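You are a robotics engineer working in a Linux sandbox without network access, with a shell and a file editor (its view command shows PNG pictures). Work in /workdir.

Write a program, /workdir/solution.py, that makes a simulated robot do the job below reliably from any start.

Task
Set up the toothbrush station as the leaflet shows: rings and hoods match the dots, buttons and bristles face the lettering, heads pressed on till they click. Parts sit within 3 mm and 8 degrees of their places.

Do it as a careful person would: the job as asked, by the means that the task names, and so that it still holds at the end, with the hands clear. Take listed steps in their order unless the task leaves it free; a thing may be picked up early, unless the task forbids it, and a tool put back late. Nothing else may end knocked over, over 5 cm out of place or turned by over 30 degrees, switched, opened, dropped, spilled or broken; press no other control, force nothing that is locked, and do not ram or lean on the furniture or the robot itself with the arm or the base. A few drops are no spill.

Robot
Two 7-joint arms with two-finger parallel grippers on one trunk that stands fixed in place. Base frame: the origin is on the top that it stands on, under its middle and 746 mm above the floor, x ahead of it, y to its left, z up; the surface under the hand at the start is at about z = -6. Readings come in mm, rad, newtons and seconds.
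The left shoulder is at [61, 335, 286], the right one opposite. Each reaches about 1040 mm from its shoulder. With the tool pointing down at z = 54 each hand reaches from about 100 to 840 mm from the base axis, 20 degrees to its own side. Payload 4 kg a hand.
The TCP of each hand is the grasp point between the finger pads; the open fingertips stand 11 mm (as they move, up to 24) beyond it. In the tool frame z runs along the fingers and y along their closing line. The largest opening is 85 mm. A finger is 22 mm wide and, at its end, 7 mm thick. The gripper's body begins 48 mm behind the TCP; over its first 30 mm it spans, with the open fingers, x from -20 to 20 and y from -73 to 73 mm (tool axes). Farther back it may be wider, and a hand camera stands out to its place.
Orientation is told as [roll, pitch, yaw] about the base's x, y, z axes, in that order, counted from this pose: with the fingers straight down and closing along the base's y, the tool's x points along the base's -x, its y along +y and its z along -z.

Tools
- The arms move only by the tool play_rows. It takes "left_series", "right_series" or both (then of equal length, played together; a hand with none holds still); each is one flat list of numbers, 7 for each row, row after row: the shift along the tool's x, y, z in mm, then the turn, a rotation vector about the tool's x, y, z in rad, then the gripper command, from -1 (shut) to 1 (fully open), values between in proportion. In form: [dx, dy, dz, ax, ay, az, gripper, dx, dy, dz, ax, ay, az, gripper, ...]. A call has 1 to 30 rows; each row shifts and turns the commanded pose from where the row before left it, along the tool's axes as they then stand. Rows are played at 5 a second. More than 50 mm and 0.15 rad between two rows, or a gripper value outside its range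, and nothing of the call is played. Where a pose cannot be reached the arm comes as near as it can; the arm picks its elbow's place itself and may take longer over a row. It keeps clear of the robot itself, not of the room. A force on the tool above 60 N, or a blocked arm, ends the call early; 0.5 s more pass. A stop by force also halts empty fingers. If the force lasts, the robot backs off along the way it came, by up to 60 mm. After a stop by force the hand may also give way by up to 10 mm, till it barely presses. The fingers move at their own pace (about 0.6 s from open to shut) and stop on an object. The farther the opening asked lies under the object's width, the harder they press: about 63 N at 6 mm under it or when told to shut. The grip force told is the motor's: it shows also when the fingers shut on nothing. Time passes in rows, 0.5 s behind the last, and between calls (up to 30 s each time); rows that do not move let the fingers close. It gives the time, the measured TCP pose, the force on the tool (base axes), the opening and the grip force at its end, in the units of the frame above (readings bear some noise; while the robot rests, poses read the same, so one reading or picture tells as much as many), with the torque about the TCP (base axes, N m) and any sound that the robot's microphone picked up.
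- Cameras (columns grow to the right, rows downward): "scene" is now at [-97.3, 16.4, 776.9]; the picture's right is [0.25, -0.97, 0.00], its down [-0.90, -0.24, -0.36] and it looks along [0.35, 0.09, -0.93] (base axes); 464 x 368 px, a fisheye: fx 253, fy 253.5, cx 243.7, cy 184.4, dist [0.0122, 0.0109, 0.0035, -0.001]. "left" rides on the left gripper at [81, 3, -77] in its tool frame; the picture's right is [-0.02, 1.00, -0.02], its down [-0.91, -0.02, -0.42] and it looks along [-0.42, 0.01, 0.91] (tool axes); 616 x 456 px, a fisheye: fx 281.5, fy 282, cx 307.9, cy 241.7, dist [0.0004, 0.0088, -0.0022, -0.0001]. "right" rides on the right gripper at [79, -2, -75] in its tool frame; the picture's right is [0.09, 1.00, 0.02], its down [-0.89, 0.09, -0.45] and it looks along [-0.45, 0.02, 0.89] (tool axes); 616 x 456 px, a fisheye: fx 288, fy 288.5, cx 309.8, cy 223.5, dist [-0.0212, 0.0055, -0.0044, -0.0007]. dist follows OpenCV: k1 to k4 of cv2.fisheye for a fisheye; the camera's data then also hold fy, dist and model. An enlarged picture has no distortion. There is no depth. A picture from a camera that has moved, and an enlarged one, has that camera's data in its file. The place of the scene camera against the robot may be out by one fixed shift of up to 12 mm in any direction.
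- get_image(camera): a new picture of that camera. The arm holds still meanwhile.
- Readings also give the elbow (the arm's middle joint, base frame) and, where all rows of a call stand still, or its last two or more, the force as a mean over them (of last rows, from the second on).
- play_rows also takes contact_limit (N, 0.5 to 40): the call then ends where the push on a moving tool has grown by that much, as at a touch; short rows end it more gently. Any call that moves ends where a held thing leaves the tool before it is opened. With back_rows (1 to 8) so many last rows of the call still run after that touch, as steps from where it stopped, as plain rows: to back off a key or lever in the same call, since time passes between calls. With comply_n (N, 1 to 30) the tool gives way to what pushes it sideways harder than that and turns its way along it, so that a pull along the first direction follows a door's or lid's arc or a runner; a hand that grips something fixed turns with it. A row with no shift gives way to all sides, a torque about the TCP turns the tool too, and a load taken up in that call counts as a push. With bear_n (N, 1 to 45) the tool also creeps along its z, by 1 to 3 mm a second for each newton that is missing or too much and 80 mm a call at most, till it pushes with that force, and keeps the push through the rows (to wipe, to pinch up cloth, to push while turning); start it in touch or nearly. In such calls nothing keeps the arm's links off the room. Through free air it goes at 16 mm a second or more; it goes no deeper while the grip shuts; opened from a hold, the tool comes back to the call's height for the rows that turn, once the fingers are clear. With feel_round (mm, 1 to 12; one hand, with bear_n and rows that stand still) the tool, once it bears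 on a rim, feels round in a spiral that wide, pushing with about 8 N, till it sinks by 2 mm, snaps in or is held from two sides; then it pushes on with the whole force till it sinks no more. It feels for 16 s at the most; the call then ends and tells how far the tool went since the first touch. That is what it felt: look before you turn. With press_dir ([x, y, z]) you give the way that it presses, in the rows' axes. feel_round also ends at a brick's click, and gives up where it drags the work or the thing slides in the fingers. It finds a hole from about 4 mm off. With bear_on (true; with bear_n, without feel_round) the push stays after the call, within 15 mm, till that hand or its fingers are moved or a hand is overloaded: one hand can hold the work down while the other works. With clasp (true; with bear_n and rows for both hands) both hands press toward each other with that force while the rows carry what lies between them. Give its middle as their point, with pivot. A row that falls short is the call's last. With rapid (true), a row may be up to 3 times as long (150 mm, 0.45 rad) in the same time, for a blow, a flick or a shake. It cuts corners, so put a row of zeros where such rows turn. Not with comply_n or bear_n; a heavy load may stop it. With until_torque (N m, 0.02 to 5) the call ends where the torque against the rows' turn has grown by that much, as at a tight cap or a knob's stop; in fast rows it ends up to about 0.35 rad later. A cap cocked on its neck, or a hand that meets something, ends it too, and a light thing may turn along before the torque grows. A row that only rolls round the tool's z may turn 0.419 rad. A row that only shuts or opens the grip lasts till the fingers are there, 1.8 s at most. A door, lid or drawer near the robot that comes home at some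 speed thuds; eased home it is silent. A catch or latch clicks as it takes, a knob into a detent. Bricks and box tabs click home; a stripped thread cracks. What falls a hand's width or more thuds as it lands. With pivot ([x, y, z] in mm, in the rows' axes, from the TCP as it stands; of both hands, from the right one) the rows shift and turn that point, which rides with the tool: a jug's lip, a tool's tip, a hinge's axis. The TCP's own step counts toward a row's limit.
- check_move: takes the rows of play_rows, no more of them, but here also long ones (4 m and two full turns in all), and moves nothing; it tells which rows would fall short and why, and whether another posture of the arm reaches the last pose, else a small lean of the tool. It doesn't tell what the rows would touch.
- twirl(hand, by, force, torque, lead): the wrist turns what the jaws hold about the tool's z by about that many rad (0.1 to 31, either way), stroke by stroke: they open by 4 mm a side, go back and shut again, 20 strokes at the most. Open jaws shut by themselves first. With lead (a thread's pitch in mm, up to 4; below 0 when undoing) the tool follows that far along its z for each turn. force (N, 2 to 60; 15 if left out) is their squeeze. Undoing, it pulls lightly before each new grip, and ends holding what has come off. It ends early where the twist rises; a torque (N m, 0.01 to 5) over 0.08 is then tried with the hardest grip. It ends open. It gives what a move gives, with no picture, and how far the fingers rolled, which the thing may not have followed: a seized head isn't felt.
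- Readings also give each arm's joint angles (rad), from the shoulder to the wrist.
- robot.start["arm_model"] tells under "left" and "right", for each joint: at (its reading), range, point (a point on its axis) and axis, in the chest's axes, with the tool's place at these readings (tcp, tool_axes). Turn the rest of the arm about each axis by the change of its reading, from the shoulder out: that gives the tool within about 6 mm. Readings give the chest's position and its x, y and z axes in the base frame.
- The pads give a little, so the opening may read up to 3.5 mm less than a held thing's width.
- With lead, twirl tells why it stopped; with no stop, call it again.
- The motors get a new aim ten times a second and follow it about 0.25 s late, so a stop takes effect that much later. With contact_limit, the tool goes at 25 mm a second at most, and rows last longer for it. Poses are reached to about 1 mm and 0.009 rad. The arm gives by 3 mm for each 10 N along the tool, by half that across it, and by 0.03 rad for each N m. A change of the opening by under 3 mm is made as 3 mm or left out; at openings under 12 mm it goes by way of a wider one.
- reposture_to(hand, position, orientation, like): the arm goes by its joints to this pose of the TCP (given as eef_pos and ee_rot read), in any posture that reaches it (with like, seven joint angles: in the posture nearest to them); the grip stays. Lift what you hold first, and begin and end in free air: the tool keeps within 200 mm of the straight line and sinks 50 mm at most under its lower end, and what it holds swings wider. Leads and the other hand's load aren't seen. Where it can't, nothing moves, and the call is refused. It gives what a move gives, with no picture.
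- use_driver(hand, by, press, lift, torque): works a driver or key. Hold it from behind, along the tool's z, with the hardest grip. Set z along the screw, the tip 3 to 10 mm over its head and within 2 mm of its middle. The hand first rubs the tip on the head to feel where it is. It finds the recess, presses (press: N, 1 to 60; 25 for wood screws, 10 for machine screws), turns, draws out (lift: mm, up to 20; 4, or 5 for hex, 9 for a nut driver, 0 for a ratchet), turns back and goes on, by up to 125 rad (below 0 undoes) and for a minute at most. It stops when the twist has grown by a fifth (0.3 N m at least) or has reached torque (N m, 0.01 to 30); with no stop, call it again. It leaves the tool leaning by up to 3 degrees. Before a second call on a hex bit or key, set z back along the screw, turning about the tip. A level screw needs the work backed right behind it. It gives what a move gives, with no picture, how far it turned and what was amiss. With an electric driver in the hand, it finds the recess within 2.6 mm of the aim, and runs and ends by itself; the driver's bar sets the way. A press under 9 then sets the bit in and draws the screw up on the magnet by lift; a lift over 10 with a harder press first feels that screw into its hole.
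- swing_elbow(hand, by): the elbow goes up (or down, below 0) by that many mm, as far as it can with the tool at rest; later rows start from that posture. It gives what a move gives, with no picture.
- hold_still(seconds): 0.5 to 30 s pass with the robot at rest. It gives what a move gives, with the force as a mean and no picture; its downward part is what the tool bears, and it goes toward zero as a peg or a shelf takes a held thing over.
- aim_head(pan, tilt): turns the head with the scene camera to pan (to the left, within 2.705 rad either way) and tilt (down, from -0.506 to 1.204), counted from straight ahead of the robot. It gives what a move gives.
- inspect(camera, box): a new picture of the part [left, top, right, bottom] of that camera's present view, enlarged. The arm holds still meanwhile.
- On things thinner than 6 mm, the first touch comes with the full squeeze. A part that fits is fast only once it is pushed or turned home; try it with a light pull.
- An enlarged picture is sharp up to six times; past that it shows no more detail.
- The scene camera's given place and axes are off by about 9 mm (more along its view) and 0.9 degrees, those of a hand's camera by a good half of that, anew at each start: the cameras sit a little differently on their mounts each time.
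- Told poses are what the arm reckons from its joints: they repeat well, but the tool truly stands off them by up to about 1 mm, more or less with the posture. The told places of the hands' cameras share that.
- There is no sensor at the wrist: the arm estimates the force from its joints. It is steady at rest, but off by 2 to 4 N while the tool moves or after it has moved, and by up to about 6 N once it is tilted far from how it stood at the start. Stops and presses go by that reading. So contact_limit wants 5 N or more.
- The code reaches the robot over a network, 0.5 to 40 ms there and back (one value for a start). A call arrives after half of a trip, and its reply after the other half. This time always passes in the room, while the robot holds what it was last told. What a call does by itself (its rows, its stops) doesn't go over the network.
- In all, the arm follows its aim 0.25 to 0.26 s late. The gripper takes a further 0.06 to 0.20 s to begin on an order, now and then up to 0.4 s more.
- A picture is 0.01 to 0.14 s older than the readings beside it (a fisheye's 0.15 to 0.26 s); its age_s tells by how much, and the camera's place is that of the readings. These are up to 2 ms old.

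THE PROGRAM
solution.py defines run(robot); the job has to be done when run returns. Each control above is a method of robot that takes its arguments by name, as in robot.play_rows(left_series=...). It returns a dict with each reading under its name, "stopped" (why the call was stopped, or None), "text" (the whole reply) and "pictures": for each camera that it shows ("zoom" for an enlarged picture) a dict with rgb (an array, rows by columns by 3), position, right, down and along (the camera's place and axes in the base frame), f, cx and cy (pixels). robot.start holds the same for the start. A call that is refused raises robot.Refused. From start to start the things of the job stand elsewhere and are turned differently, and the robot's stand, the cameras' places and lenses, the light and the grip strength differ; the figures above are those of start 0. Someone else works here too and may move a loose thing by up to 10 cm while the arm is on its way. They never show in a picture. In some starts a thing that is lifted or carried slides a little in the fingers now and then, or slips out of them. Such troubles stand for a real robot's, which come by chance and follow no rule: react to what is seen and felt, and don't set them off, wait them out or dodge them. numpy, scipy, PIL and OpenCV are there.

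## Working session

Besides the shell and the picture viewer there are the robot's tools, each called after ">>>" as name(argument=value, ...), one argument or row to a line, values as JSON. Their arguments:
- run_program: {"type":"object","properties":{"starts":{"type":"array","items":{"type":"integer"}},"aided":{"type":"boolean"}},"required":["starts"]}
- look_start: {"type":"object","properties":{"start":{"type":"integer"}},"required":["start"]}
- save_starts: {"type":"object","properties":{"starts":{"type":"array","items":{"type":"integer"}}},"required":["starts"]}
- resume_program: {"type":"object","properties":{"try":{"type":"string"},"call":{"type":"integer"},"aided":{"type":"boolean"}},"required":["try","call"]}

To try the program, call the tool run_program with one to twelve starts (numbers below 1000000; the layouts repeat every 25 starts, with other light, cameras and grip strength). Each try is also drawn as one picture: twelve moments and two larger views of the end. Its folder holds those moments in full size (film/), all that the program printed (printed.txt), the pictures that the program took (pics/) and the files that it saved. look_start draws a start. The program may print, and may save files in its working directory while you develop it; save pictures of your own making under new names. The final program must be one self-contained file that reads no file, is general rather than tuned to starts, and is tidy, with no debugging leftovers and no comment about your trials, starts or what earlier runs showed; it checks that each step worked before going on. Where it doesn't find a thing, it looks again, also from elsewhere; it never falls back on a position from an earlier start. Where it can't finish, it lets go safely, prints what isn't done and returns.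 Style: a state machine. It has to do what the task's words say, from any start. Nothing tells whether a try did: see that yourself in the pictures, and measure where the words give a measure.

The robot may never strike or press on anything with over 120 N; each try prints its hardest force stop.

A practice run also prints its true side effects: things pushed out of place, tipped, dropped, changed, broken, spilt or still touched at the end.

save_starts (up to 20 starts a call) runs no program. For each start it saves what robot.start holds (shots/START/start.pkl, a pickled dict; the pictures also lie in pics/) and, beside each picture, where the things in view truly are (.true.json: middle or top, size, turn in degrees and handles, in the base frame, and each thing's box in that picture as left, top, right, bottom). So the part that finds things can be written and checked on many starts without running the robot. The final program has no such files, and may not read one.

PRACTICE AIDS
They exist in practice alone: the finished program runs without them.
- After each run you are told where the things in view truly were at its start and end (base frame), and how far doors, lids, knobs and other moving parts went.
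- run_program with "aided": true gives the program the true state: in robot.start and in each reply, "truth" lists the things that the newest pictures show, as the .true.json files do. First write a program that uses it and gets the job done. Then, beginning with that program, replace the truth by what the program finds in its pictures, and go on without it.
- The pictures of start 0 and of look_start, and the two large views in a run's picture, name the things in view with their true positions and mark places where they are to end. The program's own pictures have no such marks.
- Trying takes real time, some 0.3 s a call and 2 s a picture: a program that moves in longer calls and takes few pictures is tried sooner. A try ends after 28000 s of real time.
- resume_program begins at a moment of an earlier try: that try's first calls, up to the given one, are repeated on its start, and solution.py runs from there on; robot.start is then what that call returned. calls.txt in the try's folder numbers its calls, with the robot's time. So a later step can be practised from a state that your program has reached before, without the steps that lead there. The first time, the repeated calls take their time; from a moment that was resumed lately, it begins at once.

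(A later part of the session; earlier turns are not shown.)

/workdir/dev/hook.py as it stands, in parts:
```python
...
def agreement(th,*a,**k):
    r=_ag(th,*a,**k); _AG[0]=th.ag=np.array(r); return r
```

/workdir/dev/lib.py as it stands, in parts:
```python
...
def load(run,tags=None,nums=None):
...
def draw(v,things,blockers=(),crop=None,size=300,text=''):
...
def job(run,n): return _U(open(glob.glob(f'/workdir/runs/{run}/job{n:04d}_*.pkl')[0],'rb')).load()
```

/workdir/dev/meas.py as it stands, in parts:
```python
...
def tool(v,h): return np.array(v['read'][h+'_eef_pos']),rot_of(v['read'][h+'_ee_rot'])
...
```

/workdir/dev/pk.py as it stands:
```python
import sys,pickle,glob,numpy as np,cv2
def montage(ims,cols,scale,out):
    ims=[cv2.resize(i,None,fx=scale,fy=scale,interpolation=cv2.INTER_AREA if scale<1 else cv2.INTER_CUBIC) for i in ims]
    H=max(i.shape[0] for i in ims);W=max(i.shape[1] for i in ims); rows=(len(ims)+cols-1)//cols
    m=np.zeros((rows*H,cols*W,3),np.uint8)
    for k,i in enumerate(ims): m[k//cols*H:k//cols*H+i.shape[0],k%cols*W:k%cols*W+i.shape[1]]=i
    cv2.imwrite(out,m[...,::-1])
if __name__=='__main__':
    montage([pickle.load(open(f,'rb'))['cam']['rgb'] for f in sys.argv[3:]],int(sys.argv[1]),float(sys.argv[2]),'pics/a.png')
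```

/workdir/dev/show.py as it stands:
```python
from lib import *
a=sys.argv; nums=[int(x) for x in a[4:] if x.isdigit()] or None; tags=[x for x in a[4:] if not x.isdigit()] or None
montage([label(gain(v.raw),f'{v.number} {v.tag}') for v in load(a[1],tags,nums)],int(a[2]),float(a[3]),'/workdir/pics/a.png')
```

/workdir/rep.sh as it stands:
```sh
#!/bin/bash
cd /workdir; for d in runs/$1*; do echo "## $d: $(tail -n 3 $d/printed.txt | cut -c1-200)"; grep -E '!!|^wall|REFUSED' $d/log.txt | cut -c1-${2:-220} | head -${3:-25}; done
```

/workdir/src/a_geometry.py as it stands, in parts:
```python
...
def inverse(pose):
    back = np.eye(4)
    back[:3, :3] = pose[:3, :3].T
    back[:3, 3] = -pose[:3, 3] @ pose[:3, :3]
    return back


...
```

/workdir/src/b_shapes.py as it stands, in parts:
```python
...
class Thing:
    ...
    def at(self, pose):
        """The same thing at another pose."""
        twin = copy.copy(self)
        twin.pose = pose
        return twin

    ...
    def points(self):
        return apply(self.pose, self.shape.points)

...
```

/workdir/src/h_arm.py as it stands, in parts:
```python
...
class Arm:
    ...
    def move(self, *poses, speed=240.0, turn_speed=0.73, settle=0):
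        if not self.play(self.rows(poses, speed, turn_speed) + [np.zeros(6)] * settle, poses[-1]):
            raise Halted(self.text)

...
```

```bash
cd /workdir; ./rep.sh 023
```

```text
## runs/023_start25: Not in place: any part (no station seen)
   REFUSED reposture_to it found no way there; nothing moved
   REFUSED reposture_to it found no way there; nothing moved
   REFUSED reposture_to it found no way there; nothing moved
   REFUSED reposture_to it found no way there; nothing moved
!! EXC survey #60 Refused ['it found no way there; nothing moved']
!! recover -> SURVEY #60 None []
   REFUSED reposture_to it found no way there; nothing moved
   REFUSED reposture_to it found no way there; nothing moved
   REFUSED reposture_to it found no way there; nothing moved
   REFUSED reposture_to it found no way there; nothing moved
!! EXC survey #115 Refused ['it found no way there; nothing moved']
!! recover -> SURVEY #115 None []
   REFUSED reposture_to it found no way there; nothing moved
   REFUSED reposture_to it found no way there; nothing moved
   REFUSED reposture_to it found no way there; nothing moved
   REFUSED reposture_to it found no way there; nothing moved
!! EXC survey #170 Refused ['it found no way there; nothing moved']
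!! recover -> SURVEY #170 None []
   REFUSED reposture_to it found no way there; nothing moved
   REFUSED reposture_to it found no way there; nothing moved
   REFUSED reposture_to it found no way there; nothing moved
   REFUSED reposture_to it found no way there; nothing moved
!! EXC survey #225 Refused ['it found no way there; nothing moved']
!! recover -> SURVEY #225 None []
   REFUSED reposture_to it found no way there; nothing moved
## runs/023_start27: Not in place: any part (no station seen)
   REFUSED reposture_to it found no way there; nothing moved
   REFUSED reposture_to it found no way there; nothing moved
   REFUSED reposture_to it found no way there; nothing moved
   REFUSED reposture_to it found no way there; nothing moved
!! EXC survey #60 Refused ['it found no way there; nothing moved']
!! recover -> SURVEY #60 None []
   REFUSED reposture_to it found no way there; nothing moved
   REFUSED reposture_to it found no way there; nothing moved
   REFUSED reposture_to it found no way there; nothing moved
   REFUSED reposture_to it found no way there; nothing moved
!! EXC survey #114 Refused ['it found no way there; nothing moved']
!! recover -> SURVEY #114 None []
   REFUSED reposture_to it found no way there; nothing moved
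   REFUSED reposture_to it found no way there; nothing moved
   REFUSED reposture_to it found no way there; nothing moved
   REFUSED reposture_to it found no way there; nothing moved
!! EXC survey #168 Refused ['it found no way there; nothing moved']
!! recover -> SURVEY #168 None []
   REFUSED reposture_to it found no way there; nothing moved
   REFUSED reposture_to it found no way there; nothing moved
   REFUSED reposture_to it found no way there; nothing moved
   REFUSED reposture_to it found no way there; nothing moved
!! EXC survey #223 Refused ['it found no way there; nothing moved']
!! recover -> SURVEY #223 None []
   REFUSED reposture_to it found no way there; nothing moved
## runs/023_start28: Not in place: handle, handle, yellow ring, red ring, head, head, yellow hood, red hood
!! approach -> SEARCH #188 beaker ['beaker']
!! insert -> AIM #243 handle []
!! insert -> AIM #247 handle []
!! insert -> AIM #251 handle []
!! insert -> AIM #255 handle []
!! insert -> AIM #259 handle []
!! verify -> SEARCH #273 handle ['handle']
!! grasp -> SEARCH #345 handle ['handle']
!! grasp -> SEARCH #367 handle ['handle']
!! EXC aim #396 Halted ['stops so far: 1, the hardest at 66 N', 'stopped in row 6 (left hand): the force on the tool passed its limit at 66 N (the readings are from after the stop); the commanded pose is now the measured
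!! EXC aim #401 Halted ['stops so far: 2, the hardest at 66 N', 'stopped in row 6 (left hand): the force on the tool passed its limit at 66 N (the readings are from after the stop); the commanded pose is now the measured
!! EXC aim #426 Halted ['stops so far: 3, the hardest at 75 N', 'stopped in row 6 (left hand): the force on the tool passed its limit at 75 N (the readings are from after the stop); the commanded pose is now the measured
!! EXC aim #431 Halted ['stops so far: 4, the hardest at 75 N', 'stopped in row 6 (left hand): the force on the tool passed its limit at 67 N (the readings are from after the stop); the commanded pose is now the measured
!! verify -> SEARCH #442 handle ['handle']
!! missing {('handle', None): 1}
!! search -> SURVEY #457 handle []
!! missing {('handle', None): 1}
 * inspect handle BAD !! [ 1.05 -0.39  0.67] -5.2° lean 1.3° [0.81 0.81]  TRUTH-err [ 1.6 -1.1  0.4] -3.5° tilt 0
wall 880.0964992046356 cpu 99.315336287
```

```bash
cd /workdir && grep -v -E 'look #| err |insp 0' runs/023_start25/log.txt | head -34 | cut -c1-190; grep -v -E 'look #| err |insp 0|^>>' runs/023_start28/log.txt | sed -n '/^== #18[0-9]/,/#273/p' | grep -E '^( \*|==|!!)|#2[23][0-9]|#24[0-3]' | cut -c1-200
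```

```text
>> PREPARE #0
   #1 4.3 play 6  l [319.5, 329.7, 349.0] [0.0, 0.002, 0.0] F [0.3, 0.8, -0.9] Tz 0.04 o 85.2 0.1 q [0.5, -0.1, 0.4, 1.8, 0.1, 1.4, 3.1]  
   #2 6.0 play 6  r [319.7, -330.4, 350.5] [0.0, -0.009, -0.002] F [2.1, 0.5, 0.3] Tz -0.08 o 85.2 0.2 q [-1.4, 0.5, -2.0, 1.8, 0.5, 1.6, 2.4]  
   #3 7.3 aim_ 0 {'pan': 0.0, 'tilt': 1.05} r [320.2, -330.4, 350.4] [0.0, -0.002, -0.002] F [2.0, 0.7, 0.3] Tz -0.03 o 85.2 0.1 q [-1.4, 0.5, -2.0, 1.8, 0.5, 1.6, 2.4]  
   #4 8.0 play 1  l [319.6, 329.6, 329.1] [0.002, 0.003, 0.0] F [-0.1, 2.3, -0.4] Tz 0.12 o 85.2 0.1 q [0.5, -0.1, 0.4, 1.9, 0.1, 1.4, 3.1]  
   #5 16.5 repo 0  l [260.4, 399.7, 350.3] [0.004, 0.003, -3.142] F [-0.5, 1.1, -0.9] Tz 0.08 o 85.2 0.1 q [-0.3, -0.2, 0.0, 1.9, 0.0, 1.5, 0.3]  
>> SURVEY #5
   #6 17.3 play 1  r [319.6, -329.9, 329.5] [0.0, 0.0, 0.0] F [1.0, 0.6, -0.1] Tz -0.26 o 85.2 0.0 q [-1.4, 0.5, -2.0, 1.9, 0.5, 1.5, 2.4]  
   #7 24.0 repo 0  r [259.9, -399.6, 350.4] [0.002, 0.002, -3.14] F [0.3, 0.4, 0.8] Tz -0.14 o 85.2 0.0 q [-0.3, -0.2, 0.0, 1.9, 0.0, 1.5, 0.3]  
   #8 24.8 play 1  l [259.3, 399.9, 334.2] [0.004, 0.002, -3.142] F [-0.7, 0.3, -0.4] Tz 0.15 o 85.2 0.0 q [-0.3, -0.2, 0.0, 2.0, 0.0, 1.4, 0.3]  
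   #9 30.6 repo 0  l [145.6, 470.3, 334.7] [-0.002, 0.421, -1.571] F [-0.4, 2.3, -1.5] Tz -0.05 o 85.2 0.1 q [-0.2, -0.6, -0.0, 2.2, 0.4, 1.4, -1.4]  
   #10 31.7 play 3  l [145.6, 470.2, 334.7] [-0.002, 0.421, -1.572] F [-0.2, 2.4, -1.8] Tz -0.03 o 85.2 0.0 q [-0.2, -0.6, -0.0, 2.2, 0.4, 1.4, -1.4]  
   #16 32.8 play 1  l [145.7, 470.9, 335.0] [-0.002, 0.358, -1.573] F [0.0, 2.0, -1.6] Tz -0.01 o 85.2 0.1 q [-0.2, -0.6, 0.1, 2.2, 0.4, 1.4, -1.4]  
   #17 38.8 repo 0  l [440.0, 434.2, 334.6] [-0.002, 0.417, 3.14] F [-0.4, -0.9, -2.4] Tz 0.08 o 85.2 0.0 q [-0.3, -0.1, 0.1, 1.9, -0.2, 0.9, 0.5]  
   #18 39.9 play 3  l [439.8, 434.2, 334.8] [0.0, 0.417, 3.14] F [-0.4, -0.9, -2.4] Tz 0.08 o 85.2 0.1 q [-0.3, -0.1, 0.1, 1.9, -0.2, 0.9, 0.5]  
   #25 41.1 play 1  l [439.9, 434.2, 334.7] [0.0, 0.417, 3.14] F [-0.4, -0.9, -2.4] Tz 0.09 o 85.2 0.1 q [-0.3, -0.1, 0.1, 1.9, -0.2, 0.9, 0.5]  
   #26 45.4 repo 0  l [420.6, 154.5, 334.8] [0.0, 0.422, -3.142] F [0.2, 0.7, -2.4] Tz -0.04 o 85.2 0.0 q [0.4, -0.0, -0.3, 1.9, 0.3, 1.0, -0.8]  
   #27 46.5 play 3  l [420.7, 154.7, 334.9] [0.0, 0.422, -3.14] F [0.2, 0.7, -2.5] Tz -0.05 o 85.2 0.0 q [0.4, -0.0, -0.3, 1.9, 0.3, 1.0, -0.8]  
   #35 51.5 play 20  l [194.3, 99.7, 335.2] [0.002, 0.421, 1.569] F [0.7, -0.4, -1.8] Tz 0.02 o 85.2 0.1 q [0.7, -0.3, 0.0, 2.1, -0.4, 1.1, 1.0]  
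   #41 52.6 play 1  l [194.5, 99.9, 330.4] [0.002, 0.421, 1.569] F [1.1, -0.1, -1.4] Tz 0.07 o 85.2 0.1 q [0.7, -0.3, 0.0, 2.1, -0.4, 1.1, 1.0]  
   #42 53.3 play 1  l [194.4, 99.9, 330.4] [0.002, 0.421, 1.569] F [1.0, -0.1, -1.5] Tz 0.08 o 85.2 0.1 q [0.7, -0.3, 0.0, 2.1, -0.4, 1.1, 1.0]  
   #43 55.8 repo 0  l [243.7, -61.5, 330.2] [0.002, 0.099, 0.545] F [-2.5, -0.5, -0.1] Tz 0.16 o 85.2 0.0 q [1.1, 0.3, 0.0, 1.4, -0.1, 1.4, 1.6]  
   #44 57.1 play 4  l [243.4, -61.2, 243.2] [-0.002, 0.099, 0.544] F [-1.5, 0.5, -1.3] Tz 0.02 o 85.2 0.0 q [1.1, 0.3, 0.0, 1.6, -0.1, 1.1, 1.6]  
   #46 58.1 play 2  l [243.6, -61.4, 330.2] [-0.004, 0.099, 0.546] F [-0.5, 0.9, -2.0] Tz 0.07 o 85.2 0.1 q [1.1, 0.3, -0.0, 1.4, -0.1, 1.4, 1.6]  
   #47 58.9 play 1  l [243.6, -61.5, 329.9] [-0.002, 0.1, 0.544] F [-0.3, 1.0, -1.7] Tz 0.08 o 85.2 0.0 q [1.1, 0.3, -0.0, 1.4, -0.1, 1.4, 1.6]  
   #48 67.5 repo 0  l [291.1, 9.3, 330.2] [0.0, 0.421, 2.942] F [-1.2, 0.2, -2.6] Tz 0.04 o 85.2 0.0 q [1.3, 0.0, 0.0, 1.8, 0.4, 1.1, -1.2]  
   #49 69.0 play 5  l [290.7, 10.0, 214.4] [0.0, 0.421, 2.941] F [-0.8, -0.2, -1.6] Tz 0.07 o 85.2 0.0 q [1.3, 0.2, 0.0, 2.1, 0.5, 0.7, -1.4]  
   #51 70.2 play 3  l [291.1, 10.0, 330.3] [0.004, 0.421, 2.943] F [1.7, 0.2, -3.8] Tz -0.05 o 85.2 0.0 q [1.2, 0.0, 0.0, 1.8, 0.4, 1.1, -1.2]  
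   #52 70.9 play 1  l [291.0, 9.9, 329.7] [0.0, 0.421, 2.943] F [1.8, 0.2, -3.7] Tz -0.03 o 85.2 0.0 q [1.2, 0.0, 0.0, 1.8, 0.4, 1.1, -1.2]  
   #53 74.4 repo 0  l [298.9, 59.0, 330.4] [0.0, 0.101, -1.942] F [-1.4, 0.1, -2.1] Tz -0.03 o 85.2 0.1 q [1.0, 0.2, 0.1, 1.6, 0.1, 1.4, -2.1]  
   #54 75.7 play 4  l [298.0, 59.2, 234.1] [0.0, 0.101, -1.942] F [-0.3, 1.7, -0.2] Tz 0.02 o 85.2 0.1 q [0.9, 0.2, -0.0, 1.8, 0.1, 1.1, -2.2]  
   #56 76.7 play 2  l [298.9, 58.9, 330.1] [0.002, 0.1, -1.942] F [-1.2, 1.1, -2.7] Tz -0.06 o 85.2 0.1 q [0.9, 0.2, -0.0, 1.6, 0.1, 1.4, -2.1]  
   #57 84.5 repo 0  l [259.8, 400.2, 349.7] [-0.001, -0.002, -3.138] F [-0.1, 0.7, -2.8] Tz 0.05 o 85.2 0.1 q [-0.3, -0.2, 0.0, 1.9, 0.0, 1.5, 0.3]  
   #58 85.3 play 1  r [260.3, -399.9, 337.7] [0.002, 0.0, -3.138] F [0.1, 0.2, 0.7] Tz -0.14 o 85.2 0.0 q [-0.3, -0.2, 0.0, 2.0, 0.0, 1.4, 0.3]  
== #180 beaker  right cost 3.7 tilt 0.25 0.25 w 49.7 64 grasp [ 2.5   0.   71.11] (104.0 225.1 -2.7 | 0.0° lean 0.0°) cpu 0.3
 * track beaker True [ 0.38 -1.08 -0.09] 0.0° [0.9 0.4]  TRUTH-err [ 1.4 -0.  -0.5] 0.0° tilt 0
 * track beaker False [0. 0. 0.] 0.0° [0.06 0.01] 
!! approach -> SEARCH #188 beaker ['beaker']
== #195 beaker  right cost 4.4 tilt 0.50 0.50 w 49.7 64 grasp [ 4.84  0.   70.19] (11.2 249.2 -2.2 | 0.0° lean 0.0°) cpu 0.2
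 * track beaker True [ 0.64 -0.11 -0.03] 0.0° [0.86 0.41]  TRUTH-err [ 1.8 -0.9 -0. ] -0.0° tilt 0
 * track beaker True [0.38 0.8  0.08] -0.0° [0.92 0.59]  TRUTH-err [ 2.2 -0.2  0.1] -0.0° tilt 0
 * aim beaker foot [-4.34 -1.1  -2.02] rot [ 0.58 -2.82 -0.04] [0.7  0.77]  TRUTH-err [ 3.3 -0.9 -1.6] 0.0° tilt 2 goal [ 0.37 -0.55  0.22]
 * insert beaker [ 0.5   0.16 -2.01] RELEASE clicks 0
 * track beaker True [-1.7  -0.53 -0.08] -0.0° [0.89 0.78]  TRUTH-err [ 0.6 -1.9  0.3] 0.0° tilt 0
   #220 373.7 play 13  r [165.2, -87.0, 237.9] [0.0, -0.197, 0.361] F [1.0, -0.2, -0.1] Tz 0.08 o 85.1 0.1 q [1.1, -0.1, -0.2, 2.2, 0.2, 0.9, 2.1]  
 * inspect beaker OK [ 0.4  -0.29 -0.52] -0.0° lean 0.6° [0.95 0.66]  TRUTH-err [ 0.8 -0.7 -0.3] -0.0° tilt 0
 * inspect beaker OK [-1.21 -0.33  0.5 ] -0.0° lean 0.5° [0.92 0.61]  TRUTH-err [ 0.8 -1.1  0.7] 0.0° tilt 0
== #221 handle  left cost 2.5 tilt 0.00 0.00 w 24.2 38 grasp [  0.     0.   113.34] (243.9 193.0 3.4 | -19.6° lean 0.0°) cpu 1.6
   #222 376.5 play 2  r [164.9, -86.5, 331.1] [0.004, -0.197, 0.359] F [0.0, 1.4, -0.5] Tz -0.05 o 85.1 0.1 q [1.2, -0.2, -0.1, 2.0, 0.1, 1.3, 2.2]  
   #223 381.8 repo 0  r [259.8, -459.0, 349.9] [0.002, 0.0, 3.14] F [1.1, 1.2, 0.2] Tz 0.03 o 85.1 0.0 q [-0.5, -0.2, 0.1, 1.9, 0.0, 1.4, 0.6]  
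   #224 383.3 play 1  l [260.2, 341.7, 349.2] [0.002, -0.003, 3.138] F [1.4, -1.8, -0.4] Tz 0.26 o 38.0 0.0 q [-0.0, -0.3, 0.0, 1.9, 0.0, 1.5, 0.1]  
   #225 387.5 repo 0  l [244.3, 193.1, 349.4] [0.002, -0.005, 1.233] F [0.7, 1.7, -0.8] Tz 0.12 o 38.0 0.0 q [0.6, -0.2, -0.0, 1.9, -0.0, 1.4, 1.3]  
   #226 389.3 play 6  l [243.5, 193.1, 162.8] [0.002, -0.003, 1.234] F [-0.2, -0.1, 0.0] Tz 0.16 o 38.0 0.1 q [0.6, 0.0, -0.1, 2.4, 0.0, 0.7, 1.3]  
 * track handle True [ 0.83 -0.04 -0.05] -1.8° [0.76 0.9 ]  TRUTH-err [ 2.8 -0.1  0.1] -2.4° tilt 0
   #228 390.5 play 3  l [244.5, 193.2, 183.2] [0.002, -0.004, 1.194] F [0.6, 0.2, -2.4] Tz 0.01 o 38.0 0.0 q [0.6, 0.0, -0.1, 2.3, 0.0, 0.8, 1.3]  
 * track handle True [ 0.07  0.68 -0.17] -0.9° [0.76 0.93]  TRUTH-err [ 2.8  0.4 -0. ] -3.3° tilt 0
   #230 391.3 play 1  l [244.4, 193.2, 183.0] [0.002, -0.003, 1.18] F [0.4, -0.2, -2.0] Tz 0.02 o 38.0 0.0 q [0.6, 0.0, -0.1, 2.3, 0.0, 0.8, 1.3]  
   #231 394.6 play 14 {'contact_limit': 8} l [244.6, 193.8, 115.5] [0.003, -0.003, 1.18] F [0.7, -0.1, 0.6] Tz 0.23 o 38.0 0.0 q [0.6, 0.2, -0.0, 2.4, 0.0, 0.5, 1.3]  
   #232 396.2 play 1  l [244.4, 193.9, 115.6] [0.002, -0.003, 1.18] F [0.4, -0.2, 0.9] Tz 0.26 o 24.5 54.0 q [0.6, 0.2, -0.0, 2.4, 0.0, 0.5, 1.3]  
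   #233 397.5 play 4  l [244.8, 193.5, 115.4] [0.003, -0.005, 1.18] F [-3.1, 2.8, 30.5] Tz 0.25 o 24.5 53.7 q [0.6, 0.2, -0.0, 2.4, 0.0, 0.5, 1.3]  
   #234 402.8 play 24  l [246.4, 192.4, 114.7] [-0.008, 0.002, 1.385] F [-1.1, 1.1, 28.6] Tz 0.05 o 23.9 53.7 q [0.7, 0.2, 0.0, 2.5, -0.0, 0.5, 1.1]  
   #235 403.8 play 2  l [244.9, 193.6, 115.9] [0.002, 0.0, 1.388] F [1.1, -0.8, 0.1] Tz 0.11 o 23.9 53.9 q [0.6, 0.2, 0.0, 2.4, -0.0, 0.5, 1.1]  
   #236 405.1 play 4  l [244.9, 193.8, 146.3] [0.0, -0.002, 1.388] F [1.1, -0.2, -2.8] Tz 0.24 o 23.9 53.4 q [0.6, 0.1, 0.0, 2.4, 0.0, 0.7, 1.1]  
   #237 406.5 play 4  l [244.8, 193.5, 330.2] [0.0, -0.004, 1.388] F [0.3, 0.6, -2.4] Tz 0.06 o 23.9 53.2 q [0.6, -0.2, 0.0, 2.0, 0.0, 1.4, 1.1]  
   #238 410.3 repo 0  l [285.3, -131.2, 329.6] [-0.002, 0.0, -0.166] F [1.8, 0.6, -0.4] Tz 0.17 o 23.9 53.2 q [1.1, 0.5, 0.0, 1.1, -0.0, 1.5, 2.2]  
   #239 411.8 play 5  l [285.4, -131.5, 215.3] [-0.002, 0.0, -0.164] F [0.5, -1.2, -0.4] Tz 0.13 o 23.9 53.5 q [1.1, 0.6, 0.0, 1.4, -0.0, 1.2, 2.2]  
   #240 412.9 play 3  l [285.5, -131.3, 206.5] [-0.002, 0.0, -0.164] F [0.4, 0.2, 0.2] Tz 0.13 o 23.9 53.3 q [1.1, 0.6, 0.0, 1.4, -0.0, 1.2, 2.2]  
   #242 415.0 play 6  l [285.0, -131.0, 149.8] [0.0, 0.131, -0.176] F [0.9, 1.2, 0.2] Tz 0.44 o 23.9 53.5 q [1.0, 0.7, -0.1, 1.4, -0.1, 1.1, 2.3]  
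 * aim handle foot [-15.76  -0.71   1.91] rot [ 0.28 -7.42 -0.56] [0.5  0.77]  TRUTH-err [ 7.3 -3.  -3.7] -0.9° tilt 2 goal [0.26 0.01 0.07]
   #243 416.4 play 7 {'contact_limit': 8} l [285.1, -131.5, 139.3] [0.0, 0.129, -0.176] F [1.8, 1.1, 1.2] Tz 0.17 o 23.9 53.8 q [1.0, 0.7, -0.1, 1.4, -0.1, 1.1, 2.3] stopped in row 5 (left hand): the 
 * insert handle [ 0.35 -0.53 14.9 ] AIM clicks 0
!! insert -> AIM #243 handle []
 * aim handle foot [0. 0. 0.] rot [0. 0. 0.] [0.49 0.75]  TRUTH-err [ 6.3 -3.3 -4.8] -0.4° tilt 8 goal [ 0.21  0.06 -0.12]
 * insert handle [ 0.01 -0.28 15.29] AIM clicks 0
!! insert -> AIM #247 handle []
 * aim handle foot [0. 0. 0.] rot [0. 0. 0.] [0.49 0.74]  TRUTH-err [ 6.2 -3.2 -4.8] -0.5° tilt 8 goal [-1.4   0.33 -0.14]
 * insert handle [ 0.02  0.95 15.41] AIM clicks 0
!! insert -> AIM #251 handle []
 * aim handle foot [0. 0. 0.] rot [0. 0. 0.] [0.48 0.8 ]  TRUTH-err [ 6.6 -3.2 -5.6] -0.4° tilt 8 goal [ 1.53 -0.38 -0.13]
 * insert handle [-0.21 -0.14 15.1 ] AIM clicks 0
!! insert -> AIM #255 handle []
 * aim handle foot [0. 0. 0.] rot [0. 0. 0.] [0.49 0.77]  TRUTH-err [ 7.  -3.3 -5.3] -0.4° tilt 9 goal [-2.58  0.54 -0.17]
 * insert handle [-0.5   0.14 15.63] AIM clicks 0
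!! insert -> AIM #259 handle []
 * aim handle foot [0. 0. 0.] rot [0. 0. 0.] [0.48 0.78]  TRUTH-err [ 6.2 -3.1 -4.9] -0.5° tilt 9 goal [ 2.96 -0.35 -0.13]
 * insert handle [-1.15  0.43 14.9 ] CARRY clicks 0
 * aim handle foot [ 2.88 -0.41  0.11] rot [ 0.31  1.58 -0.3 ] [0.52 0.8 ]  TRUTH-err [ 3.2  5.4 -4.4] -0.1° tilt 9 goal [-40.41 324.77  -5.47]
 * insert handle [-0.13 -0.14 11.98] RELEASE clicks 0
 * track handle False [0. 0. 0.] 0.0° [0.27 0.9 ]  TRUTH-err [  0.8 -15.8  -9.7] -10.5° tilt 19
!! verify -> SEARCH #273 handle ['handle']
```

```bash
cd /workdir/dev && ls ../runs/023_start28/v0{18,22,23,24,27}*; python show.py 023_start28 4 0.47 $(ls ../runs/023_start28/v0{18,22,23,24,27}*.pkl | sed 's/.*v0//;s/.pkl//' | head -12)
```

```text
../runs/023_start28/v0180.pkl
../runs/023_start28/v0186.pkl
../runs/023_start28/v0188.pkl
../runs/023_start28/v0221.pkl
../runs/023_start28/v0227.pkl
../runs/023_start28/v0229.pkl
../runs/023_start28/v0241.pkl
../runs/023_start28/v0245.pkl
../runs/023_start28/v0249.pkl
../runs/023_start28/v0273.pkl
../runs/023_start28/v0278.pklls: cannot access '../runs/023_start28/v023*': No such file or directory
ls: cannot access '../runs/023_start28/v023*.pkl': No such file or directory
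```

View /workdir/pics/a.png

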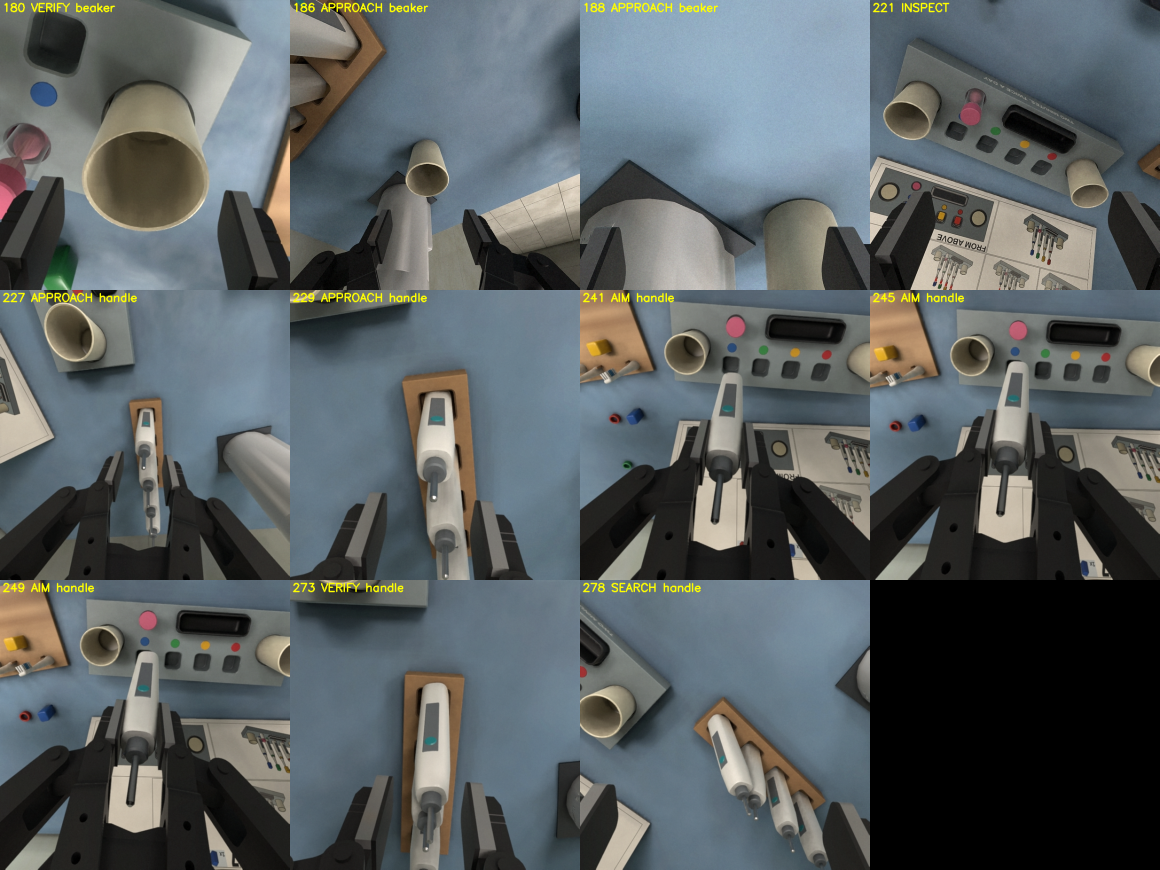

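```bash
cd /workdir/dev && cat > t16.py <<'E'
from lib import *
run='023_start28'
V=load(run,nums=[227,229,241]); j=job(run,221); p=j.move.part
print(p.pose,p.scale,j.arms[0].camera.correction,j.arms[0].camera.bias)
print(job('021_start28',353).arms[0].camera.correction)
q=p.at(V[2].tool@inverse(j.move.grasp))
montage([draw(v,[t],crop=t.points(),size=400,text=str(v.number)) for v,t in zip(V,(p,p,q))],3,1,'/workdir/pics/a.png')
print(agreement(p,V[:1]),agreement(p,V[1:2]),agreement(q,V[2:]))
E
python t16.py
```

```text
[[  0.94   0.33   0.   243.94]
 [ -0.33   0.94   0.   192.99]
 [  0.     0.     1.     3.37]
 [  0.     0.     0.     1.  ]] 0.92934136995111 [[ 1.    0.    0.01 -0.54]
 [-0.    1.   -0.01 -3.48]
 [-0.01  0.01  1.   -0.41]
 [ 0.    0.    0.    1.  ]] [ 0.02 -0.28  0.56]
[[ 1.    0.    0.01  0.62]
 [-0.    1.   -0.   -4.54]
 [-0.01  0.    1.    0.18]
 [ 0.    0.    0.    1.  ]]
(np.float64(0.594054137435502), np.float32(0.81319946)) (np.float64(0.5404243518521552), np.float32(0.7916065)) (np.float64(0.35748896189003176), np.float32(0.71252495))
```

View /workdir/pics/a.png

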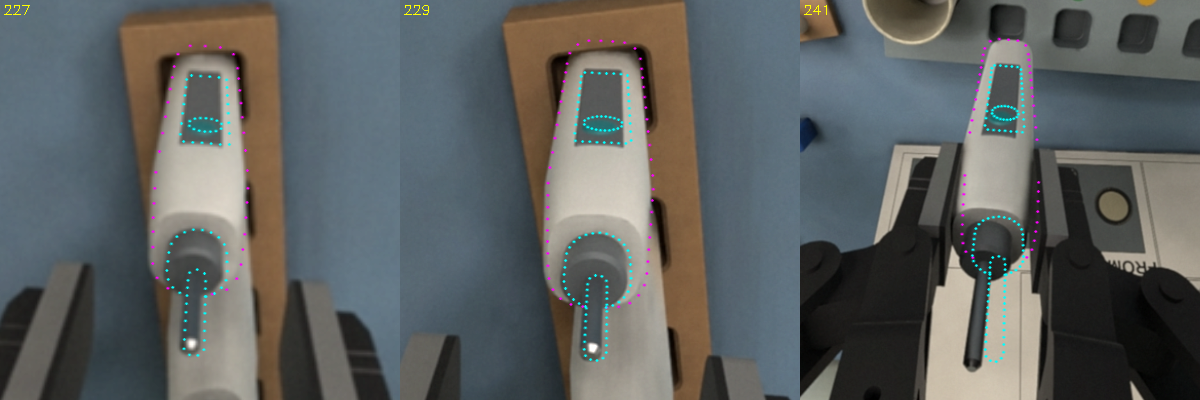

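```bash
cd /workdir && grep -v -E 'look #| err |insp 0|^>>' runs/023_start28/log.txt | sed -n '/verify -> SEARCH #273/,/#397/p' | grep -E '^( \*|==|!!| = (handle|rack))|#3(4[1-5]|6[3-7]|8[5-9]|9)' | cut -c1-190; grep -v -E 'look #| err |insp 0' runs/023_start25/log.txt | sed -n 34,42p | cut -c1-190
```

```text
!! verify -> SEARCH #273 handle ['handle']
 = rack (258.3 269.9 -2.2 | 79.8° lean 0.0°) 0.929 
 = handle (271.3 346.8 3.1 | 2.2° lean 0.0°) 0.929  TRUTH-err [ 1.3 -0.2 -0.1] 0.2° tilt 0
 = handle (262.0 295.6 3.3 | -10.8° lean 0.0°) 0.929  TRUTH-err [1.  0.6 0.1] 2.2° tilt 0
 = handle (253.1 243.7 3.0 | -176.5° lean 0.0°) 0.929  TRUTH-err [ 1.1 -0.3 -0.1] 2.5° tilt 0
 = handle (101.2 312.8 3.4 | 118.0° lean 0.0°) 0.929 
== #293 handle  left cost 4.1 tilt 0.25 0.25 w 24.2 38 grasp [  0.     3.21 112.94] (271.3 346.8 3.1 | 2.2° lean 0.0°) cpu 0.6
 * track handle True [-2.14 -1.15  0.03] 0.0° [0.85 0.89]  TRUTH-err [-0.8 -1.3 -0.1] 0.2° tilt 0
 * track handle True [0.8  0.15 0.06] -0.0° [0.91 0.92]  TRUTH-err [-0.3 -1.2 -0. ] 0.2° tilt 0
 * aim handle foot [-0.36 -2.29 -0.44] rot [ 0.72  0.5  -0.  ] [0.84 0.8 ]  TRUTH-err [-1.4  0.1 -0.2] -0.5° tilt 1 goal [-0.35  0.76 -0.44]
 * insert handle [-0.01  0.25 -0.01] RELEASE clicks 0
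 * track handle True [0.06 0.74 0.02] -0.0° [0.9  0.92]  TRUTH-err [-0.2  0.1 -0.7] 0.7° tilt 0
== #316 handle  left cost 8.2 tilt 0.25 0.25 w 24.9 32 grasp [  3.2    0.   132.42] (262.0 295.6 3.3 | -10.8° lean 0.0°) cpu 0.6
 * track handle True [-0.15  0.91 -0.01] 0.0° [0.89 0.89]  TRUTH-err [0.9 0.5 0.1] 3.2° tilt 0
 * track handle True [-0.37 -0.42 -0.02] 0.0° [0.92 0.93]  TRUTH-err [0.6 0.4 0.1] 3.2° tilt 0
 * aim handle foot [-0.55 -0.84 -0.1 ] rot [-0.53  0.18 -0.  ] [0.87 0.93]  TRUTH-err [ 2.3 -0.5  0.3] 2.7° tilt 0 goal [ 0.75 -0.06  0.02]
 * insert handle [ 0.88  0.13 -0.24] RELEASE clicks 0
 * track handle True [ 0.55  0.04 -0.02] -0.0° [0.85 0.9 ]  TRUTH-err [ 2.  -0.8 -0.3] 2.7° tilt 0
== #336 handle  left cost 3.7 tilt 0.25 0.25 w 27.0 41 grasp [ -3.17   0.   112.78] (253.1 243.7 3.0 | -176.5° lean 0.0°) cpu 0.3
 * track handle True [-0.96  1.51 -0.02] 0.0° [0.84 0.87]  TRUTH-err [ 0.1  1.2 -0.2] 2.5° tilt 0
   #341 561.1 play 3  l [255.3, 245.5, 183.8] [0.0, -0.251, -3.084] F [1.2, -0.7, 0.5] Tz -0.04 o 40.9 0.1 q [0.3, 0.1, -0.0, 2.2, -0.1, 1.0, -0.3]  
 * track handle True [-0.13 -0.25 -0.06] 0.0° [0.91 0.93]  TRUTH-err [-0.1  1.2 -0.2] 2.5° tilt 0
   #343 561.9 play 1  l [255.3, 245.5, 183.9] [0.0, -0.25, -3.084] F [1.2, -0.7, 0.6] Tz -0.04 o 40.9 0.0 q [0.3, 0.1, -0.0, 2.2, -0.1, 1.0, -0.3]  
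   #344 563.9 play 14 {'contact_limit': 8} l [255.6, 246.1, 158.9] [0.002, -0.251, -3.084] F [1.0, 0.7, 2.4] Tz 0.17 o 40.9 0.0 q [0.3, 0.2, -0.0, 2.2, -0.1, 0.9, -0.3] stopped in row 7 (lef
   #345 565.0 play 3  l [255.3, 245.9, 183.8] [0.002, -0.25, -3.084] F [0.1, 0.0, -3.0] Tz 0.12 o 41.2 0.1 q [0.3, 0.1, -0.0, 2.2, -0.1, 1.0, -0.3]  
!! grasp -> SEARCH #345 handle ['handle']
 = rack (258.3 269.9 -2.2 | 79.8° lean 0.0°) 0.929 
 = handle (284.8 -130.1 8.5 | -99.3° lean 0.1°) 0.929  TRUTH-err [-0.2  0.1 -0.7] 0.7° tilt 0
 = handle (293.9 -85.7 8.9 | -99.3° lean 0.1°) 0.929  TRUTH-err [ 2.  -0.8 -0.3] 2.7° tilt 0
 = handle (101.2 312.8 3.4 | 118.0° lean 0.0°) 0.929 
 = handle (252.2 245.2 3.5 | -178.2° lean 0.0°) 0.929  TRUTH-err [ 1.2  0.2 -0.7] 1.8° tilt 1
== #360 handle  left cost 5.0 tilt 0.65 0.65 w 27.0 41 grasp [ -7.75  -0.   110.56] (252.2 245.2 3.5 | -178.2° lean 0.0°) cpu 0.4
 * track handle True [-0.74  1.86 -0.03] 0.0° [0.74 0.76]  TRUTH-err [ 0.4  2.  -0.8] 1.8° tilt 1
   #363 600.2 play 3  l [259.2, 248.2, 183.0] [0.002, -0.649, -3.114] F [1.2, -1.3, -1.4] Tz -0.02 o 41.2 0.0 q [0.1, 0.5, -0.1, 2.0, -0.1, 1.4, -0.2]  
 * track handle True [-0.74 -1.28 -0.04] 0.0° [0.86 0.89]  TRUTH-err [-0.4  1.5 -0.8] 1.8° tilt 1
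   #365 601.0 play 1  l [258.0, 247.1, 182.9] [0.012, -0.649, -3.121] F [1.4, -0.8, -0.9] Tz 0.03 o 41.2 0.1 q [0.1, 0.5, -0.1, 2.0, -0.1, 1.4, -0.2]  
   #366 603.0 play 14 {'contact_limit': 8} l [257.9, 247.8, 158.1] [0.014, -0.649, -3.121] F [1.4, -1.3, 0.1] Tz 0.2 o 41.6 0.3 q [0.1, 0.5, -0.1, 2.0, -0.1, 1.3, -0.2] stopped in row 7 (lef
   #367 604.2 play 3  l [257.9, 247.8, 183.0] [0.012, -0.649, -3.121] F [3.6, -1.5, -2.5] Tz -0.06 o 41.2 0.1 q [0.1, 0.5, -0.1, 2.0, -0.1, 1.4, -0.2]  
!! grasp -> SEARCH #367 handle ['handle']
 = rack (258.3 269.9 -2.2 | 79.8° lean 0.0°) 0.929 
 = handle (284.8 -130.1 8.5 | -99.3° lean 0.1°) 0.929  TRUTH-err [-0.2  0.1 -0.7] 0.7° tilt 0
 = handle (293.9 -85.7 8.9 | -99.3° lean 0.1°) 0.929  TRUTH-err [ 2.  -0.8 -0.3] 2.7° tilt 0
 = handle (101.2 312.8 3.4 | 118.0° lean 0.0°) 0.929 
 = handle (248.4 246.5 3.7 | 172.3° lean 0.0°) 0.929  TRUTH-err [-0.6  0.5 -0.5] -5.7° tilt 3
== #382 handle  left cost 9.5 tilt 0.65 0.65 w 22.1 36 grasp [ -0.     7.91 130.29] (248.4 246.5 3.7 | 172.3° lean 0.0°) cpu 0.4
   #385 644.0 play 6  l [247.4, 239.0, 165.4] [-0.002, -0.647, 1.438] F [1.2, 2.1, 0.2] Tz 0.4 o 35.6 0.1 q [1.0, 0.4, -0.0, 2.2, 0.4, 1.1, 0.4]  
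 * track handle True [-0.05 -0.43  0.05] 0.0° [0.51 0.81]  TRUTH-err [-0.6  0.1 -0.4] -5.7° tilt 3
   #387 645.2 play 3  l [247.2, 238.0, 183.5] [-0.002, -0.647, 1.438] F [-0.1, 1.5, -2.1] Tz 0.11 o 35.6 0.0 q [1.0, 0.3, -0.0, 2.2, 0.4, 1.2, 0.4]  
 * track handle True [1.13 0.01 0.14] 0.0° [0.5  0.86]  TRUTH-err [ 0.   0.2 -0.3] -5.7° tilt 3
   #389 646.0 play 1  l [247.2, 238.1, 183.4] [-0.002, -0.648, 1.437] F [-0.3, 1.6, -2.1] Tz 0.1 o 35.6 0.0 q [1.0, 0.3, -0.0, 2.2, 0.4, 1.2, 0.4]  
   #390 648.7 play 11 {'contact_limit': 8} l [248.0, 238.1, 133.7] [-0.012, -0.649, 1.443] F [1.6, 2.0, 1.3] Tz 0.33 o 35.6 0.0 q [1.0, 0.5, -0.0, 2.2, 0.5, 1.0, 0.3]  
   #391 649.6 play 1  l [248.0, 238.1, 133.6] [-0.014, -0.649, 1.445] F [2.0, 1.9, 1.1] Tz 0.34 o 22.3 40.4 q [1.0, 0.5, -0.0, 2.2, 0.5, 1.0, 0.3]  
   #392 650.9 play 4  l [247.7, 237.8, 163.7] [-0.012, -0.651, 1.443] F [0.9, 3.0, -3.0] Tz 0.12 o 22.3 53.6 q [1.0, 0.4, -0.0, 2.2, 0.4, 1.1, 0.3]  
   #393 654.9 play 17  l [309.0, -41.4, 311.6] [-0.002, -0.562, 2.974] F [0.9, 0.3, -1.8] Tz 0.1 o 22.3 53.4 q [0.9, 0.7, 0.2, 1.0, -0.4, 1.9, -0.6]  
   #394 656.8 play 7  l [308.7, -41.5, 223.7] [-0.004, -0.648, 2.981] F [1.7, -1.9, -0.2] Tz 0.03 o 22.3 54.1 q [0.8, 0.8, 0.2, 1.2, -0.4, 1.8, -0.5]  
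   #396 658.8 play 7  l [311.9, -41.4, 214.1] [0.021, -0.666, 2.96] F [2.0, -0.9, -0.3] Tz -0.08 o 22.3 53.5 q [0.8, 0.8, 0.2, 1.2, -0.4, 1.8, -0.4] stopped in row 6 (left hand): the force o
!! EXC aim #396 Halted ['stops so far: 1, the hardest at 66 N', 'stopped in row 6 (left hand): the force on the tool passed its limit at 66 N (the readings are from after the stop); the comm
   #397 659.5 play 1  l [312.0, -41.3, 214.1] [0.023, -0.667, 2.96] F [2.0, -1.1, -0.1] Tz -0.06 o 22.3 53.6 q [0.8, 0.8, 0.2, 1.2, -0.4, 1.8, -0.4]  ['stops so far: 1, the hardest at 66 N']
   #58 85.3 play 1  r [260.3, -399.9, 337.7] [0.002, 0.0, -3.138] F [0.1, 0.2, 0.7] Tz -0.14 o 85.2 0.0 q [-0.3, -0.2, 0.0, 2.0, 0.0, 1.4, 0.3]  
   REFUSED reposture_to it found no way there; nothing moved
   #59 89.6 repo 0  r [183.6, -367.0, 338.5] [0.202, 0.06, 2.388] F [1.6, 1.5, 0.1] Tz -0.12 o 85.2 0.0 q [0.1, -0.4, -0.0, 2.1, 0.2, 1.6, -0.9]  
   REFUSED reposture_to it found no way there; nothing moved
   #60 92.1 repo 0  r [154.7, -378.6, 338.0] [0.196, 0.244, 1.997] F [1.7, 1.4, 0.5] Tz -0.18 o 85.2 0.1 q [0.3, -0.5, -0.0, 2.1, 0.3, 1.6, -1.5]  
   REFUSED reposture_to it found no way there; nothing moved
   REFUSED reposture_to it found no way there; nothing moved
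!! EXC survey #60 Refused ['it found no way there; nothing moved']
>> RECOVER #60
```

```bash
cd /workdir && ls && wc -l src/*.py dev/*.py && ls runs | tail -20
```

```text
build.py
dev
mont.py
pics
rep.sh
res.sh
runs
shots
solution.py
src
start0
   129 src/a_geometry.py
   156 src/b_shapes.py
   119 src/c_view.py
   113 src/d_station.py
   143 src/e_fit.py
   120 src/f_find.py
    56 src/g_hand.py
   180 src/h_arm.py
   178 src/i_plan.py
   136 src/j_scene.py
   449 src/k_job.py
     8 dev/aimshow.py
    75 dev/base0.py
    52 dev/cal1.py
    33 dev/e1.py
    30 dev/e2.py
    31 dev/e3.py
    40 dev/e4.py
   108 dev/e5.py
     4 dev/e6.py
    16 dev/e7.py
    24 dev/e8.py
    17 dev/e9.py
     4 dev/ed.py
   104 dev/hook.py
    60 dev/lib.py
    35 dev/meas.py
    14 dev/meas2.py
    12 dev/meas3.py
     9 dev/pk.py
     6 dev/resume.py
     3 dev/show.py
    28 dev/t1.py
    20 dev/t10.py
    15 dev/t11.py
     8 dev/t12.py
    39 dev/t13.py
    30 dev/t14.py
     7 dev/t15.py
     8 dev/t16.py
     9 dev/t2.py
     7 dev/t3.py
    11 dev/t4.py
     6 dev/t5.py
    10 dev/t6.py
    10 dev/t7.py
     9 dev/t8.py
    11 dev/t9.py
  2692 total
009_start5
010_start2
010_start7
010_start8
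011_start7
012_start7
013_start7
014_start7
016_start26
016_start30
017_start26
017_start28
018_start26
019_start26
020_start26
021_start28
022_start28
023_start25
023_start27
023_start28
```

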